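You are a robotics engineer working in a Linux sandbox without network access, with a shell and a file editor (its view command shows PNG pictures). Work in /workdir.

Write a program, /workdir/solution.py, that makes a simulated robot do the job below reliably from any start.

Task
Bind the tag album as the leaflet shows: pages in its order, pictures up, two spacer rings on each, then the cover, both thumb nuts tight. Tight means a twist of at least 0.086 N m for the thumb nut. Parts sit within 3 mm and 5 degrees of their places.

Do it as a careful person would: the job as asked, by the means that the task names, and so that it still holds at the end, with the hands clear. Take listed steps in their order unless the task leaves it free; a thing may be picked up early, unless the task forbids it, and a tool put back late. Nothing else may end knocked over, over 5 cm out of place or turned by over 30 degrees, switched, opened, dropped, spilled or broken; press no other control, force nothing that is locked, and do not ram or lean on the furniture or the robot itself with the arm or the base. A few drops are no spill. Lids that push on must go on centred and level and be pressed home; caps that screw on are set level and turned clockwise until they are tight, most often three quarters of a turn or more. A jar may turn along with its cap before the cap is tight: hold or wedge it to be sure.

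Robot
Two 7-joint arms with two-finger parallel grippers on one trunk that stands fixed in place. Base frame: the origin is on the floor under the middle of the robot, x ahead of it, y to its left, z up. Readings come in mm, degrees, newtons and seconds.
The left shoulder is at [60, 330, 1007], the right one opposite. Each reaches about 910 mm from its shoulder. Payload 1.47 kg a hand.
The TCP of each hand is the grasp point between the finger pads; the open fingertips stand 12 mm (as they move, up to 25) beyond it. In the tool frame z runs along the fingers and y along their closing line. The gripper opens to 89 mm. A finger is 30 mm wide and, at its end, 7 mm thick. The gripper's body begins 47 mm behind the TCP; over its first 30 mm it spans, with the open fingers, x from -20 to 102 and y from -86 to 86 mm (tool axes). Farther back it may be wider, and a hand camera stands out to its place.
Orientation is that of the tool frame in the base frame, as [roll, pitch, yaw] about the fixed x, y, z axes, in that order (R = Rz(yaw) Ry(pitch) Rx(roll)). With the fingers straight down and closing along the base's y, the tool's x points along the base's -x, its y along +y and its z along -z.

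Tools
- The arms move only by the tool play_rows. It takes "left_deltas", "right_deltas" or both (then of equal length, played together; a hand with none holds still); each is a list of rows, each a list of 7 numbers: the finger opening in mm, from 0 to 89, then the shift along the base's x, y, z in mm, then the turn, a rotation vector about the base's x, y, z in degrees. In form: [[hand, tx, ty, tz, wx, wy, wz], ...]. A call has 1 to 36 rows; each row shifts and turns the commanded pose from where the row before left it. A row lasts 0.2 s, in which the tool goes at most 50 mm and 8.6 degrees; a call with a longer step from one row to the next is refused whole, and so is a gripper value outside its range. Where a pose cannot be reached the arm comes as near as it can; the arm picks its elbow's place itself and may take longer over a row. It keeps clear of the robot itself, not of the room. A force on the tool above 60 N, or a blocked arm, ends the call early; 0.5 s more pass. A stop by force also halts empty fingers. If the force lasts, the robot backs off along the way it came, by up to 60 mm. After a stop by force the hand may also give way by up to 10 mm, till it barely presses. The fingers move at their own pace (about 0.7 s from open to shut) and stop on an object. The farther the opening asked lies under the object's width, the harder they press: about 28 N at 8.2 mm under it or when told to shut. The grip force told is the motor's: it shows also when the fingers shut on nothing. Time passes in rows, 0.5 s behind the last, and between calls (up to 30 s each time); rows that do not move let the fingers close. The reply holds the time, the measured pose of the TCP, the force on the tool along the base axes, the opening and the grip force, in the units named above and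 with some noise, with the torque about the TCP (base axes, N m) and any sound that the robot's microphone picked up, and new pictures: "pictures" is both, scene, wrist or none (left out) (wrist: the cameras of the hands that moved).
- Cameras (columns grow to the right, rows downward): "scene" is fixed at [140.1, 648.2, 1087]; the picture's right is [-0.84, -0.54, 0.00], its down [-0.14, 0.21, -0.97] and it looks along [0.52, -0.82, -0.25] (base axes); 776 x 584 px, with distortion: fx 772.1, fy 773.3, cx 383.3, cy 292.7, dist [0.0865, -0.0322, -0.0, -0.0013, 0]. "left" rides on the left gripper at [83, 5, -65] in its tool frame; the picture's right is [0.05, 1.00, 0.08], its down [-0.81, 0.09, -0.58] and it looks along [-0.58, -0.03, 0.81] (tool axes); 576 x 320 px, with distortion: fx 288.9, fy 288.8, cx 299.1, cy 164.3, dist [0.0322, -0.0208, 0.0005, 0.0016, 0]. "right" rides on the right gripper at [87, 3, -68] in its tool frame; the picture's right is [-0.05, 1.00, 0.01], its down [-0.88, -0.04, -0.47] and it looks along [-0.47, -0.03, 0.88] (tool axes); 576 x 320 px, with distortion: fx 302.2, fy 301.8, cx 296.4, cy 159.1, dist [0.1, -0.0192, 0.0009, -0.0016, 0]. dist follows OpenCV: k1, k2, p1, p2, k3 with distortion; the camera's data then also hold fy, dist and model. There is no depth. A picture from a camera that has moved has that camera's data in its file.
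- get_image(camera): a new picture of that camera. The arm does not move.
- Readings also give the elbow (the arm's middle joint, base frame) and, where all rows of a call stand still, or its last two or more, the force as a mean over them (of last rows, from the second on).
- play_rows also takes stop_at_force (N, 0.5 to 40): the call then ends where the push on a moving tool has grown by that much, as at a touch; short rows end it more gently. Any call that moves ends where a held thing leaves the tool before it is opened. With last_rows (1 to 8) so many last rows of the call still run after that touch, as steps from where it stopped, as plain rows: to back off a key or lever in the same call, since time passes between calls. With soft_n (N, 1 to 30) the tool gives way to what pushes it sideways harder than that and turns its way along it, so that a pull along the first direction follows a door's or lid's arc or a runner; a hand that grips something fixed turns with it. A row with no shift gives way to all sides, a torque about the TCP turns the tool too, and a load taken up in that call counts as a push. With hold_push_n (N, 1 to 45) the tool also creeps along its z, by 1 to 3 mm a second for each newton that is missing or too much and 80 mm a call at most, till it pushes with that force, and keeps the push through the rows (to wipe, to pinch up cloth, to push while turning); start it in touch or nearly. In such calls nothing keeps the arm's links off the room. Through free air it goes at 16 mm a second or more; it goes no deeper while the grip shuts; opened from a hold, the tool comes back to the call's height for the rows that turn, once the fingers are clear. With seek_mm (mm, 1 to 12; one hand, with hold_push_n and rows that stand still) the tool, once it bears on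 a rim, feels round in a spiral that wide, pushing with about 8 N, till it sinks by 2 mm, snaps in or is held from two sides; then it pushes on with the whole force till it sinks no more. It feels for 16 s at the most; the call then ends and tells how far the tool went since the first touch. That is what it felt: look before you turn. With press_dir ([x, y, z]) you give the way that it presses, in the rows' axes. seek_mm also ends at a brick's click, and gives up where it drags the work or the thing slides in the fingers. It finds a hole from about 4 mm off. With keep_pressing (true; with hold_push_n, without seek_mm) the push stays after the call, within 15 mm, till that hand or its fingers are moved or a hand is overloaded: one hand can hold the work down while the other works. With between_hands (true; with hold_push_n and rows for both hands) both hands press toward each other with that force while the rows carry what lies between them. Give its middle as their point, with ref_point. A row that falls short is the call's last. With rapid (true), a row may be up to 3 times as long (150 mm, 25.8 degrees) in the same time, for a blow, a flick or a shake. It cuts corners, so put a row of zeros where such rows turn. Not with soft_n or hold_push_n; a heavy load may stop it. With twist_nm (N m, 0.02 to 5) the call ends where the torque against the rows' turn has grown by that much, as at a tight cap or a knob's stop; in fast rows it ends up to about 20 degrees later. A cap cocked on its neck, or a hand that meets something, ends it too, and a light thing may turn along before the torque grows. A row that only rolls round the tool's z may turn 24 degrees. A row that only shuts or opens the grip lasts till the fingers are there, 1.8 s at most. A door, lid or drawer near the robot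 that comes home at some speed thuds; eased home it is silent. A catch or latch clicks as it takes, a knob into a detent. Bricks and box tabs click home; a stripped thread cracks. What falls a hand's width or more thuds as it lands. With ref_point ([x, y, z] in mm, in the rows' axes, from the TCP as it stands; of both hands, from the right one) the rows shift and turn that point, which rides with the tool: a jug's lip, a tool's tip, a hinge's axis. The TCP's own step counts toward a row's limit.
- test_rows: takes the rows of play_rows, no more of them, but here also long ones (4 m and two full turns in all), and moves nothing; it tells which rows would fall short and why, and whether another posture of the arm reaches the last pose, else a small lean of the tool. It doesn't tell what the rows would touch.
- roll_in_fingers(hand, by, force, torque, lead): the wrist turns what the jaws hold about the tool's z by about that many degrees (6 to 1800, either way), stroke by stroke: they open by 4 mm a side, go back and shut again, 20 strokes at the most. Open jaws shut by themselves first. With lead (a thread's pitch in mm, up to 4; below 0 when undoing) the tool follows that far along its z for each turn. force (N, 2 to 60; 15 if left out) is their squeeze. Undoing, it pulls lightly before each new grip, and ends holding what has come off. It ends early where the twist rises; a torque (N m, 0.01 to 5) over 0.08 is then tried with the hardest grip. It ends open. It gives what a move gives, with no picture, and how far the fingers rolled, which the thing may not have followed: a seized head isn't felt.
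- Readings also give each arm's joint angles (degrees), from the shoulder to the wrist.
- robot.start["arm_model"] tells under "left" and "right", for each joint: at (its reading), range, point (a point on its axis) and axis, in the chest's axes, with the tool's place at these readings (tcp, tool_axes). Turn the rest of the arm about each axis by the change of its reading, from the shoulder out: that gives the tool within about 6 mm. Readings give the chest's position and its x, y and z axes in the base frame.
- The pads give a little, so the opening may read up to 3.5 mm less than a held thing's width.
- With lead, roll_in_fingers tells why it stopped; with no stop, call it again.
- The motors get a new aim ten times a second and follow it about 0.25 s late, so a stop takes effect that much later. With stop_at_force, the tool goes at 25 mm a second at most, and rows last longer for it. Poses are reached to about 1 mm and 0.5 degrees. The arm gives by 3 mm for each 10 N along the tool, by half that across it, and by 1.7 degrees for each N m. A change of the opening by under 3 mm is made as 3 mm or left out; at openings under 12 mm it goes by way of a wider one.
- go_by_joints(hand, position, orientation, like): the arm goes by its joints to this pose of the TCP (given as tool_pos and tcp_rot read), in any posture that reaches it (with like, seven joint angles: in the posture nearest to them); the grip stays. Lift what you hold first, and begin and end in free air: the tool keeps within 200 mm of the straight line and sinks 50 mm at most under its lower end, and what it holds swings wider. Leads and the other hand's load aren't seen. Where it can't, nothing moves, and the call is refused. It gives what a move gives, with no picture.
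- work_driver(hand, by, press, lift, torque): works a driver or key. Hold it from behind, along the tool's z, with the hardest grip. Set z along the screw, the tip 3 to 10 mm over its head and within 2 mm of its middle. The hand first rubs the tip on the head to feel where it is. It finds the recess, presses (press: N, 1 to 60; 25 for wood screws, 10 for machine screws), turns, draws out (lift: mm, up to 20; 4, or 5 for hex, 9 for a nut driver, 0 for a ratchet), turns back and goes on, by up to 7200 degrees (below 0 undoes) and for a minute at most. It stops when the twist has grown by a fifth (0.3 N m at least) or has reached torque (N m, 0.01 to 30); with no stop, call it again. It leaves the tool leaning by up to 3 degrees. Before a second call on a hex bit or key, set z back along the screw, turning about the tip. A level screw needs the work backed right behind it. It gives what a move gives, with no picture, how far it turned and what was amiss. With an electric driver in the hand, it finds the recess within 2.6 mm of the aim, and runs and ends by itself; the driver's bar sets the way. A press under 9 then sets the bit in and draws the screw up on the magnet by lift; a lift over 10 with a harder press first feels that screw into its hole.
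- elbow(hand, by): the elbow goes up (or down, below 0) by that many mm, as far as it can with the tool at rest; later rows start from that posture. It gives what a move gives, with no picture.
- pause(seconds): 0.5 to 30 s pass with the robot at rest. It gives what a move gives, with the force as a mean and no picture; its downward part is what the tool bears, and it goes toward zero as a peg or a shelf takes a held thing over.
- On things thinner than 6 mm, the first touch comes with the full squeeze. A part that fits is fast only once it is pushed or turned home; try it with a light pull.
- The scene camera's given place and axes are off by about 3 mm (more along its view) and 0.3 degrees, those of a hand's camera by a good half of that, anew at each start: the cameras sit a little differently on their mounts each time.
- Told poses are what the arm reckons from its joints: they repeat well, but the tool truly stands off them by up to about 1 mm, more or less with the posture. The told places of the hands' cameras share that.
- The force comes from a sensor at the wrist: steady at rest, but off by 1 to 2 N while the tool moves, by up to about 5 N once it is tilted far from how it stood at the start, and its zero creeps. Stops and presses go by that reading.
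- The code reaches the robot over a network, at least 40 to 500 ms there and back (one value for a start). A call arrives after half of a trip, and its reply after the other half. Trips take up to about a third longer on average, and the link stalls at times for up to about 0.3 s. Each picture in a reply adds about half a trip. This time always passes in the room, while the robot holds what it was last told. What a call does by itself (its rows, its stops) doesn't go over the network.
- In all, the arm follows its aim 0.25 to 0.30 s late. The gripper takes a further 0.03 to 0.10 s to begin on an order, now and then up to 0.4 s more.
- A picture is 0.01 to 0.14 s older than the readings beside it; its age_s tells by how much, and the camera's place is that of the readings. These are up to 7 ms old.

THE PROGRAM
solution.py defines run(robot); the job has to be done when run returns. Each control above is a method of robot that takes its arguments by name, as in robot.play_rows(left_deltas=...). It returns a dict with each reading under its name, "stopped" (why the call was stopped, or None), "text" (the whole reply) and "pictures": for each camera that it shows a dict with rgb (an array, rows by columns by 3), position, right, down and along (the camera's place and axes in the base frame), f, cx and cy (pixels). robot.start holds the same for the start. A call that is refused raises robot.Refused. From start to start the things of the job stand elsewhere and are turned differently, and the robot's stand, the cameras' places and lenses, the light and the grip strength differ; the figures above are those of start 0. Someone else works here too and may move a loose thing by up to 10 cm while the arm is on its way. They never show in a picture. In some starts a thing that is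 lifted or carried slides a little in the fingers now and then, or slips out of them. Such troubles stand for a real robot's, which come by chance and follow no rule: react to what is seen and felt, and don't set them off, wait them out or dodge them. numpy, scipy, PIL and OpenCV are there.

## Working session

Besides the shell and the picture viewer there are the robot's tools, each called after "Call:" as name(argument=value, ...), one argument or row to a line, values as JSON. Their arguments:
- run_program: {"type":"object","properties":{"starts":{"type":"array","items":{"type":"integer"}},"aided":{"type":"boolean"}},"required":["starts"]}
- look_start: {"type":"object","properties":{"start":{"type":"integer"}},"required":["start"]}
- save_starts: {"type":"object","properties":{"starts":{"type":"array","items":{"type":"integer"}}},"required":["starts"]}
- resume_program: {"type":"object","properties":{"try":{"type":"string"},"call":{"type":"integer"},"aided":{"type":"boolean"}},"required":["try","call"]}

Start 0 reads:
t: 0.0
left_tool_pos: [382.4, 84.5, 1067.4]
left_tcp_rot: [-180.0, 0.0, 179.9]
left_wrist_force: [0.0, 0.0, 0.0]
left_wrist_torque: [0.0, 0.0, 0.0]
left_width: 88.8
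left_grip_force: 0.1
left_joint angles: [45.2, -14.5, -6.9, 115.5, -1.8, 79.0, -141.2]
left_elbow: [48.1, 351.0, 1304.1]
right_tool_pos: [387.1, -254.5, 1059.6]
right_tcp_rot: [179.9, -0.1, 179.8]
right_wrist_force: [0.0, 0.0, 0.0]
right_wrist_torque: [0.0, 0.0, 0.0]
right_width: 88.8
right_grip_force: 0.1
right_joint angles: [63.0, -37.2, -36.4, 127.0, -21.0, 84.7, -145.3]
right_elbow: [22.0, -472.0, 1266.1]
chest position: [-0.1, 0.1, 1007.0]
chest axes: [[1.0, -0.0004, 0.0], [0.0004, 1.0, 0.0], [0.0, 0.0, 1.0]]
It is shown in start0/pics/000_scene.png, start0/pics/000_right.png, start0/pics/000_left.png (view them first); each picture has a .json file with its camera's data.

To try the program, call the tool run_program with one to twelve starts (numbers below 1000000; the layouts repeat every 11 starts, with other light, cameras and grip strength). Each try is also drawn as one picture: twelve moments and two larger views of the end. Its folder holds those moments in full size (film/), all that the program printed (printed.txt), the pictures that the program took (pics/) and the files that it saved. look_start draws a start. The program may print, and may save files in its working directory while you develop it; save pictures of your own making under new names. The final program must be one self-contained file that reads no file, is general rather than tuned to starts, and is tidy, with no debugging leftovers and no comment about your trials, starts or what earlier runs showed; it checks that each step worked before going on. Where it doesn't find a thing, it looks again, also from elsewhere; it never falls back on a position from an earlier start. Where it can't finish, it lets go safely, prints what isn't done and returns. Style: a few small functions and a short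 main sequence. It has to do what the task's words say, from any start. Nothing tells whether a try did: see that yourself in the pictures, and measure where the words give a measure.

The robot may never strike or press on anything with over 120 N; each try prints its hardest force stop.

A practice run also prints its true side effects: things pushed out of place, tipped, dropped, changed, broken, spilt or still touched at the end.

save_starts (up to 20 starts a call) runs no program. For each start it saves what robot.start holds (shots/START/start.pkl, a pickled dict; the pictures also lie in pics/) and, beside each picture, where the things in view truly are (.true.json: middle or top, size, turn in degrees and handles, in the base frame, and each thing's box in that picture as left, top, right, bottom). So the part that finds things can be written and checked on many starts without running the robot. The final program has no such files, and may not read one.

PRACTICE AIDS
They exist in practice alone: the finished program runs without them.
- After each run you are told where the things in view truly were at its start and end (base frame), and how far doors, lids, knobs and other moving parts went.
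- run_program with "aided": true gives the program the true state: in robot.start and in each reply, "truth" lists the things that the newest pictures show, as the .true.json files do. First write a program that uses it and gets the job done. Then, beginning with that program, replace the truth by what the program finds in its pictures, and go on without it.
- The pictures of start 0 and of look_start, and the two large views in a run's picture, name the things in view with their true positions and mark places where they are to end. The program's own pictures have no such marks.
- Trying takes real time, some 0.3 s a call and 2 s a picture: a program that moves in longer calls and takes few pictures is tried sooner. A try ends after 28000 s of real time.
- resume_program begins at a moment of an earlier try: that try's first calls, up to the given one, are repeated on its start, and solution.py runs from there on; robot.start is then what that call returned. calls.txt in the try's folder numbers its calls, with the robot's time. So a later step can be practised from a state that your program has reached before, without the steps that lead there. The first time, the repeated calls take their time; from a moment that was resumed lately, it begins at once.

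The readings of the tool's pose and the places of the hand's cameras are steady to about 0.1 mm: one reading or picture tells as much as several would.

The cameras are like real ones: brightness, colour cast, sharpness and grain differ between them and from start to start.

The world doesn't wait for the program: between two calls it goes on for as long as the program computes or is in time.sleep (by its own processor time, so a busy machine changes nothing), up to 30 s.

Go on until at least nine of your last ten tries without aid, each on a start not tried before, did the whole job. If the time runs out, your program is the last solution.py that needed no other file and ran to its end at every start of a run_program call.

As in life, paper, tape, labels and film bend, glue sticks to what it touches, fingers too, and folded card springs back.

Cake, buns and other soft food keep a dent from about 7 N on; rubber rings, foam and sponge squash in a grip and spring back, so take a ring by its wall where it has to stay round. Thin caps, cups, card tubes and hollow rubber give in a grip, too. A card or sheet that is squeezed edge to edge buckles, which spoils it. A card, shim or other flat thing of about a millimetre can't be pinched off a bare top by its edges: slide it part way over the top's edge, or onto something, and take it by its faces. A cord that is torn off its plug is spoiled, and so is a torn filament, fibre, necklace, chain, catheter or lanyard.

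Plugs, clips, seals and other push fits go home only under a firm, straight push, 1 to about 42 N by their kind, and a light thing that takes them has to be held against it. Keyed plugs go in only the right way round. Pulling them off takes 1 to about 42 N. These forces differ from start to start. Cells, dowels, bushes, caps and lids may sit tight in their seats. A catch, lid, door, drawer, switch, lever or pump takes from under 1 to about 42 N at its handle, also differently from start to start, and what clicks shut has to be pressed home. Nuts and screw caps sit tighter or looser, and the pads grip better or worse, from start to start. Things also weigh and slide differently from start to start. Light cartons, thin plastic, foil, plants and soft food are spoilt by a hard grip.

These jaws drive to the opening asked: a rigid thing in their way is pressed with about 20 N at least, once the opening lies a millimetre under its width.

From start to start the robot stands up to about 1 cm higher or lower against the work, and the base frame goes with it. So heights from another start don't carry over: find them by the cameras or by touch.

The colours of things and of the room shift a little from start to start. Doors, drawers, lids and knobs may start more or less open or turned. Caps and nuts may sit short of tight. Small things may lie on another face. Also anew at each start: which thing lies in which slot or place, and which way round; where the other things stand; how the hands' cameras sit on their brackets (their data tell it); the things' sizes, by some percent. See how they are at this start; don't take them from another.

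```bash
cd /workdir && ls -laR . | head -50 && cat start0/pics/*.json && nproc && free -g && python3 -c "import cv2, scipy, numpy; print(cv2.__version__, scipy.__version__, numpy.__version__)"
```

```text
.:
total 16
drwxr-xr-x  4 agent agent 4096 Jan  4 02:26 .
drwxr-xr-x 22 root  root  4096 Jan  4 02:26 ..
drwxr-xr-x  2 agent agent 4096 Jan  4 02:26 pics
drwxr-xr-x  3 agent agent 4096 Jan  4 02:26 start0

./pics:
total 8
drwxr-xr-x 2 agent agent 4096 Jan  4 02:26 .
drwxr-xr-x 4 agent agent 4096 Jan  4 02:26 ..

./start0:
total 12
drwxr-xr-x 3 agent agent 4096 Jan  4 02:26 .
drwxr-xr-x 4 agent agent 4096 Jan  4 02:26 ..
drwxr-xr-x 2 agent agent 4096 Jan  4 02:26 pics

./start0/pics:
total 1268
drwxr-xr-x 2 agent agent   4096 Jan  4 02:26 .
drwxr-xr-x 3 agent agent   4096 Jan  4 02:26 ..
-rw-r--r-- 1 agent agent    275 Jan  1  1970 000_left.json
-rw-r--r-- 1 agent agent 293299 Jan  1  1970 000_left.png
-rw-r--r-- 1 agent agent    272 Jan  1  1970 000_right.json
-rw-r--r-- 1 agent agent 278368 Jan  1  1970 000_right.png
-rw-r--r-- 1 agent agent    272 Jan  1  1970 000_scene.json
-rw-r--r-- 1 agent agent 700506 Jan  1  1970 000_scene.png
{"position": [300.0, 89.9, 1131.8], "right": [-0.0513, 0.9958, -0.0756], "down": [0.8125, 0.0857, 0.5767], "along": [0.5807, -0.0318, -0.8134], "f": 288.9, "cx": 299.1, "cy": 164.3, "fy": 288.8, "dist": [0.0322, -0.0208, 0.0005, 0.0016, 0], "model": "radial", "age_s": 0.052}{"position": [300.0, -250.3, 1127.2], "right": [0.053, 0.9986, -0.0039], "down": [0.884, -0.0451, 0.4655], "along": [0.4647, -0.0282, -0.885], "f": 302.2, "cx": 296.4, "cy": 159.1, "fy": 301.8, "dist": [0.1, -0.0192, 0.0009, -0.0016, 0], "model": "radial", "age_s": 0.026}{"position": [140.1, 648.2, 1087.0], "right": [-0.8433, -0.5375, 0.0], "down": [-0.1359, 0.2132, -0.9675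], "along": [0.52, -0.8159, -0.2529], "f": 772.1, "cx": 383.3, "cy": 292.7, "fy": 773.3, "dist": [0.0865, -0.0322, -0.0, -0.0013, 0], "model": "radial", "age_s": 0.098}2
               total        used        free      shared  buff/cache   available
Mem:               3           0           3           0           0           3
Swap:              0           0           0
4.12.0 1.16.1 2.3.5
```

View /workdir/start0/pics/000_scene.png

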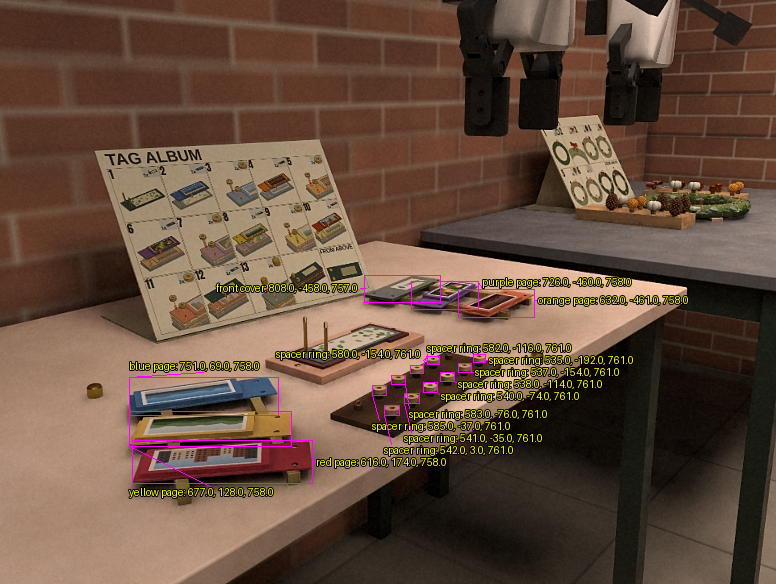

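View /workdir/start0/pics/000_right.png

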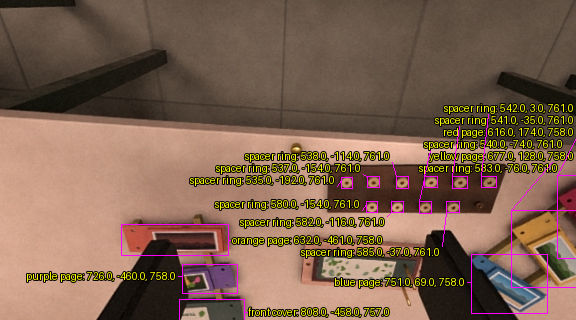

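View /workdir/start0/pics/000_left.png

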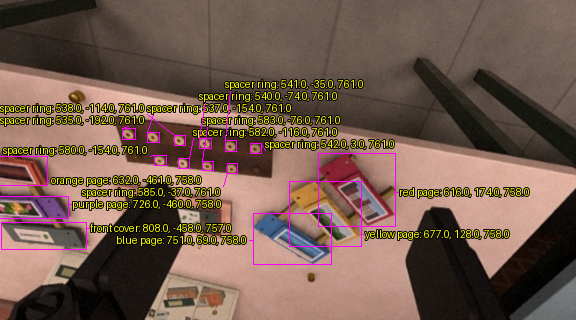

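Call:
save_starts(
  starts=[0,1,2,3,4,5,6,7,8,9,10,11,12,13,14,15,16,17,18,19],
)

```text
shots/0: start.pkl, pics/000_scene.true.json, pics/000_right.true.json, pics/000_left.true.json
shots/1: start.pkl, pics/000_scene.true.json, pics/000_right.true.json, pics/000_left.true.json
shots/2: start.pkl, pics/000_scene.true.json, pics/000_right.true.json, pics/000_left.true.json
shots/3: start.pkl, pics/000_scene.true.json, pics/000_right.true.json, pics/000_left.true.json
shots/4: start.pkl, pics/000_scene.true.json, pics/000_right.true.json, pics/000_left.true.json
shots/5: start.pkl, pics/000_scene.true.json, pics/000_right.true.json, pics/000_left.true.json
shots/6: start.pkl, pics/000_scene.true.json, pics/000_right.true.json, pics/000_left.true.json
shots/7: start.pkl, pics/000_scene.true.json, pics/000_right.true.json, pics/000_left.true.json
shots/8: start.pkl, pics/000_scene.true.json, pics/000_right.true.json, pics/000_left.true.json
shots/9: start.pkl, pics/000_scene.true.json, pics/000_right.true.json, pics/000_left.true.json
shots/10: start.pkl, pics/000_scene.true.json, pics/000_right.true.json, pics/000_left.true.json
shots/11: start.pkl, pics/000_scene.true.json, pics/000_right.true.json, pics/000_left.true.json
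shots/12: start.pkl, pics/000_scene.true.json, pics/000_right.true.json, pics/000_left.true.json
shots/13: start.pkl, pics/000_scene.true.json, pics/000_right.true.json, pics/000_left.true.json
shots/14: start.pkl, pics/000_scene.true.json, pics/000_right.true.json, pics/000_left.true.json
shots/15: start.pkl, pics/000_scene.true.json, pics/000_right.true.json, pics/000_left.true.json
shots/16: start.pkl, pics/000_scene.true.json, pics/000_right.true.json, pics/000_left.true.json
shots/17: start.pkl, pics/000_scene.true.json, pics/000_right.true.json, pics/000_left.true.json
shots/18: start.pkl, pics/000_scene.true.json, pics/000_right.true.json, pics/000_left.true.json
shots/19: start.pkl, pics/000_scene.true.json, pics/000_right.true.json, pics/000_left.true.json
```

```bash
cd /workdir && ls -la shots/0 shots/0/pics && python3 -c "
import json,pickle
d=json.load(open('shots/0/pics/000_scene.true.json'))
print(type(d))
for x in (d if isinstance(d,list) else d.items()): print(x)
s=pickle.load(open('shots/0/start.pkl','rb'))
for k,v in s.items():
    if k=='pictures':
        for c,p in v.items(): print(c,{a:(b if a!='rgb' else b.shape) for a,b in p.items()})
    else: print(k,v)
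"
```

```text
shots/0:
total 2428
drwxr-xr-x  3 agent agent    4096 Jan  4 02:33 .
drwxr-xr-x 22 agent agent    4096 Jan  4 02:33 ..
drwxr-xr-x  2 agent agent    4096 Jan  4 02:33 pics
-rw-r--r--  1 agent agent 2470422 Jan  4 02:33 start.pkl

shots/0/pics:
total 1280
drwxr-xr-x 2 agent agent   4096 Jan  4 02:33 .
drwxr-xr-x 3 agent agent   4096 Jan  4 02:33 ..
-rw-r--r-- 1 agent agent    275 Jan  1  1970 000_left.json
-rw-r--r-- 1 agent agent 286667 Jan  1  1970 000_left.png
-rw-r--r-- 1 agent agent   2723 Jan  1  1970 000_left.true.json
-rw-r--r-- 1 agent agent    272 Jan  1  1970 000_right.json
-rw-r--r-- 1 agent agent 268144 Jan  1  1970 000_right.png
-rw-r--r-- 1 agent agent   2730 Jan  1  1970 000_right.true.json
-rw-r--r-- 1 agent agent    272 Jan  1  1970 000_scene.json
-rw-r--r-- 1 agent agent 719056 Jan  1  1970 000_scene.png
-rw-r--r-- 1 agent agent   2730 Jan  1  1970 000_scene.true.json
<class 'dict'>
('time_s', 0.0)
('things', [{'name': 'blue page', 'centre': [751.0, 69.0, 758.0], 'size': [155.0, 54.0, 7.0], 'yaw': 53.0, 'tilt': 0, 'foot_top_z': [755.0, 762.0], 'box': [129, 377, 278, 415]}, {'name': 'spacer ring', 'centre': [580.0, -154.0, 761.0], 'size': [16.0, 16.0, 5.0], 'yaw': 109.0, 'tilt': 0, 'foot_top_z': [758.0, 763.0], 'box': [427, 356, 439, 364]}, {'name': 'spacer ring', 'centre': [582.0, -116.0, 761.0], 'size': [16.0, 16.0, 5.0], 'yaw': -96.0, 'tilt': 0, 'foot_top_z': [758.0, 763.0], 'box': [410, 365, 423, 373]}, {'name': 'orange page', 'centre': [632.0, -461.0, 758.0], 'size': [155.0, 54.0, 7.0], 'yaw': 87.0, 'tilt': 0, 'foot_top_z': [755.0, 762.0], 'box': [458, 289, 534, 317]}, {'name': 'spacer ring', 'centre': [583.0, -76.0, 761.0], 'size': [16.0, 16.0, 5.0], 'yaw': 71.0, 'tilt': 0, 'foot_top_z': [758.0, 763.0], 'box': [391, 375, 405, 384]}, {'name':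 'spacer ring', 'centre': [585.0, -37.0, 761.0], 'size': [16.0, 16.0, 5.0], 'yaw': -75.0, 'tilt': 0, 'foot_top_z': [758.0, 763.0], 'box': [372, 385, 386, 395]}, {'name': 'purple page', 'centre': [726.0, -460.0, 758.0], 'size': [155.0, 54.0, 7.0], 'yaw': -86.0, 'tilt': 0, 'foot_top_z': [755.0, 762.0], 'box': [411, 281, 478, 309]}, {'name': 'spacer ring', 'centre': [535.0, -192.0, 761.0], 'size': [16.0, 16.0, 5.0], 'yaw': 76.0, 'tilt': 0, 'foot_top_z': [758.0, 763.0], 'box': [473, 354, 485, 362]}, {'name': 'spacer ring', 'centre': [537.0, -154.0, 761.0], 'size': [16.0, 16.0, 5.0], 'yaw': 96.0, 'tilt': 0, 'foot_top_z': [758.0, 763.0], 'box': [458, 363, 471, 372]}, {'name': 'yellow page', 'centre': [677.0, 128.0, 758.0], 'size': [155.0, 54.0, 7.0], 'yaw': 39.0, 'tilt': 0, 'foot_top_z': [755.0, 762.0], 'box': [129, 411, 291, 446]}, {'name': 'spacer ring', 'centre': [538.0, -114.0, 761.0], 'size': [16.0, 16.0, 5.0], 'yaw': -86.0, 'tilt': 0, 'foot_top_z': [758.0, 763.0], 'box': [440, 372, 454, 381]}, {'name': 'spacer ring', 'centre': [540.0, -74.0, 761.0], 'size': [16.0, 16.0, 5.0], 'yaw': 106.0, 'tilt': 0, 'foot_top_z': [758.0, 763.0], 'box': [423, 382, 437, 392]}, {'name': 'red page', 'centre': [616.0, 174.0, 758.0], 'size': [155.0, 54.0, 7.0], 'yaw': 41.0, 'tilt': 0, 'foot_top_z': [755.0, 762.0], 'box': [132, 440, 312, 483]}, {'name': 'spacer ring', 'centre': [541.0, -35.0, 761.0], 'size': [16.0, 16.0, 5.0], 'yaw': -104.0, 'tilt': 0, 'foot_top_z': [758.0, 763.0], 'box': [404, 393, 419, 403]}, {'name': 'spacer ring', 'centre': [542.0, 3.0, 761.0], 'size': [16.0, 16.0, 5.0], 'yaw': 94.0, 'tilt': 0, 'foot_top_z': [758.0, 763.0], 'box': [384, 405, 399, 415]}, {'name': 'front cover', 'centre': [808.0, -458.0, 757.0], 'size': [159.0, 56.0, 5.0], 'yaw': -90.0, 'tilt': 0, 'foot_top_z':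 [755.0, 760.0], 'box': [364, 275, 440, 302]}])
stopped None
text t: 0.0
left_tool_pos: [382.4, 84.5, 1067.4]
left_tcp_rot: [-180.0, 0.0, 179.9]
left_wrist_force: [0.0, 0.0, 0.0]
left_wrist_torque: [0.0, 0.0, 0.0]
left_width: 88.8
left_grip_force: 0.1
left_joint angles: [45.2, -14.5, -6.9, 115.5, -1.8, 79.0, -141.2]
left_elbow: [48.1, 351.0, 1304.1]
right_tool_pos: [387.1, -254.5, 1059.6]
right_tcp_rot: [179.9, -0.1, 179.8]
right_wrist_force: [0.0, 0.0, 0.0]
right_wrist_torque: [0.0, 0.0, 0.0]
right_width: 88.8
right_grip_force: 0.1
right_joint angles: [63.0, -37.2, -36.4, 127.0, -21.0, 84.7, -145.3]
right_elbow: [22.0, -472.0, 1266.1]
chest position: [-0.1, 0.1, 1007.0]
chest axes: [[1.0, -0.0004, 0.0], [0.0004, 1.0, 0.0], [0.0, 0.0, 1.0]]
t 0.0
left_tool_pos [382.4, 84.5, 1067.4]
left_tcp_rot [-180.0, 0.0, 179.9]
left_wrist_force [0.0, 0.0, 0.0]
left_wrist_torque [0.0, 0.0, 0.0]
left_width 88.8
left_grip_force 0.1
left_joint angles [45.2, -14.5, -6.9, 115.5, -1.8, 79.0, -141.2]
left_elbow [48.1, 351.0, 1304.1]
right_tool_pos [387.1, -254.5, 1059.6]
right_tcp_rot [179.9, -0.1, 179.8]
right_wrist_force [0.0, 0.0, 0.0]
right_wrist_torque [0.0, 0.0, 0.0]
right_width 88.8
right_grip_force 0.1
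right_joint angles [63.0, -37.2, -36.4, 127.0, -21.0, 84.7, -145.3]
right_elbow [22.0, -472.0, 1266.1]
chest position [-0.1, 0.1, 1007.0]
chest axes [[1.0, -0.0004, 0.0], [0.0004, 1.0, 0.0], [0.0, 0.0, 1.0]]
scene {'position': array([ 140.1,  648.2, 1087. ]), 'right': array([-0.8433, -0.5375,  0.    ]), 'down': array([-0.1359,  0.2132, -0.9675]), 'along': array([ 0.52  , -0.8159, -0.2529]), 'f': 772.1, 'cx': 383.3, 'cy': 292.7, 'fy': 773.3, 'dist': array([ 0.0865, -0.0322, -0.    , -0.0013,  0.    ]), 'model': 'radial', 'age_s': 0.098, 'rgb': (584, 776, 3)}
right {'position': array([ 300. , -250.3, 1127.2]), 'right': array([ 0.053 ,  0.9986, -0.0039]), 'down': array([ 0.884 , -0.0451,  0.4655]), 'along': array([ 0.4647, -0.0282, -0.885 ]), 'f': 302.2, 'cx': 296.4, 'cy': 159.1, 'fy': 301.8, 'dist': array([ 0.1   , -0.0192,  0.0009, -0.0016,  0.    ]), 'model': 'radial', 'age_s': 0.026, 'rgb': (320, 576, 3)}
left {'position': array([ 300. ,   89.9, 1131.8]), 'right': array([-0.0513,  0.9958, -0.0756]), 'down': array([0.8125, 0.0857, 0.5767]), 'along': array([ 0.5807, -0.0318, -0.8134]), 'f': 288.9, 'cx': 299.1, 'cy': 164.3, 'fy': 288.8, 'dist': array([ 0.0322, -0.0208,  0.0005,  0.0016,  0.    ]), 'model': 'radial', 'age_s': 0.052, 'rgb': (320, 576, 3)}
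arm_model {'left': {'at': [45.18, -14.52, -6.86, 115.47, -1.77, 78.96, -141.17], 'range': [[-175.0, 175.0], [-116.0, 118.0], [-175.0, 175.0], [-3.0, 181.0], [-175.0, 175.0], [-95.0, 178.0], [-175.0, 175.0]], 'point': [[60.0, 330.0, 0.0], [60.0, 330.0, 0.0], [8.2, 382.1, 283.6], [48.2, 350.7, 296.7], [323.0, 132.3, 307.1], [323.0, 132.3, 307.1], [382.2, 84.7, 210.1]], 'axis': [[0.0, 0.0, -1.0], [0.7093, 0.7049, 0.0], [0.1767, -0.1778, -0.9681], [0.6226, 0.7819, -0.03], [-0.7642, 0.6159, 0.1917], [0.6276, 0.7786, 0.0004], [-0.0002, -0.0004, 1.0]], 'slides': [False, False, False, False, False, False, False], 'tcp': [382.2, 84.7, 60.3], 'tool_axes': [[-1.0, 0.0008, -0.0002], [0.0008, 1.0, 0.0004], [0.0002, 0.0004, -1.0]]}, 'right': {'at': [62.96, -37.19, -36.44, 127.04, -21.02, 84.74, -145.28], 'range': [[-175.0, 175.0], [-116.0, 118.0], [-175.0, 175.0], [-3.0, 181.0], [-175.0, 175.0], [-95.0, 178.0], [-175.0, 175.0]], 'point': [[60.0, -330.0, 0.0], [60.0, -330.0, 0.0], [-20.5, -487.8, 233.4], [22.6, -472.0, 258.9], [324.8, -297.9, 299.5], [324.8, -297.9, 299.5], [387.3, -254.7, 202.5]], 'axis': [[0.0, 0.0, 1.0], [-0.8907, 0.4546, 0.0], [-0.2748, -0.5384, 0.7966], [-0.5015, 0.7872, 0.359], [0.8204, 0.5644, -0.0917], [-0.5667, 0.8239, 0.002], [-0.0011, 0.0017, -1.0]], 'slides': [False, False, False, False, False, False, False], 'tcp': [387.2, -254.4, 52.7], 'tool_axes': [[-1.0, 0.0035, 0.0011], [0.0036, 1.0, 0.0017], [-0.0011, 0.0017, -1.0]]}}
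```

```bash
cd /workdir && mkdir -p tmp && python3 -c "
from PIL import Image
for j in range(3):
    W=Image.new('RGB',(776*2,584*2))
    for i in range(4):
        W.paste(Image.open(f'shots/{j*4+i}/pics/000_scene.png'),(776*(i%2),584*(i//2)))
    W.save(f'tmp/scenes{j}.png')
im=Image.open('shots/0/pics/000_scene.png').crop((80,130,400,350)).resize((1600,1100),Image.LANCZOS).save('tmp/leaf0.png')
im=Image.open('shots/0/pics/000_scene.png').crop((70,260,570,520)).resize((1750,910),Image.LANCZOS).save('tmp/work0.png')
"
```

```text
(no output)
```

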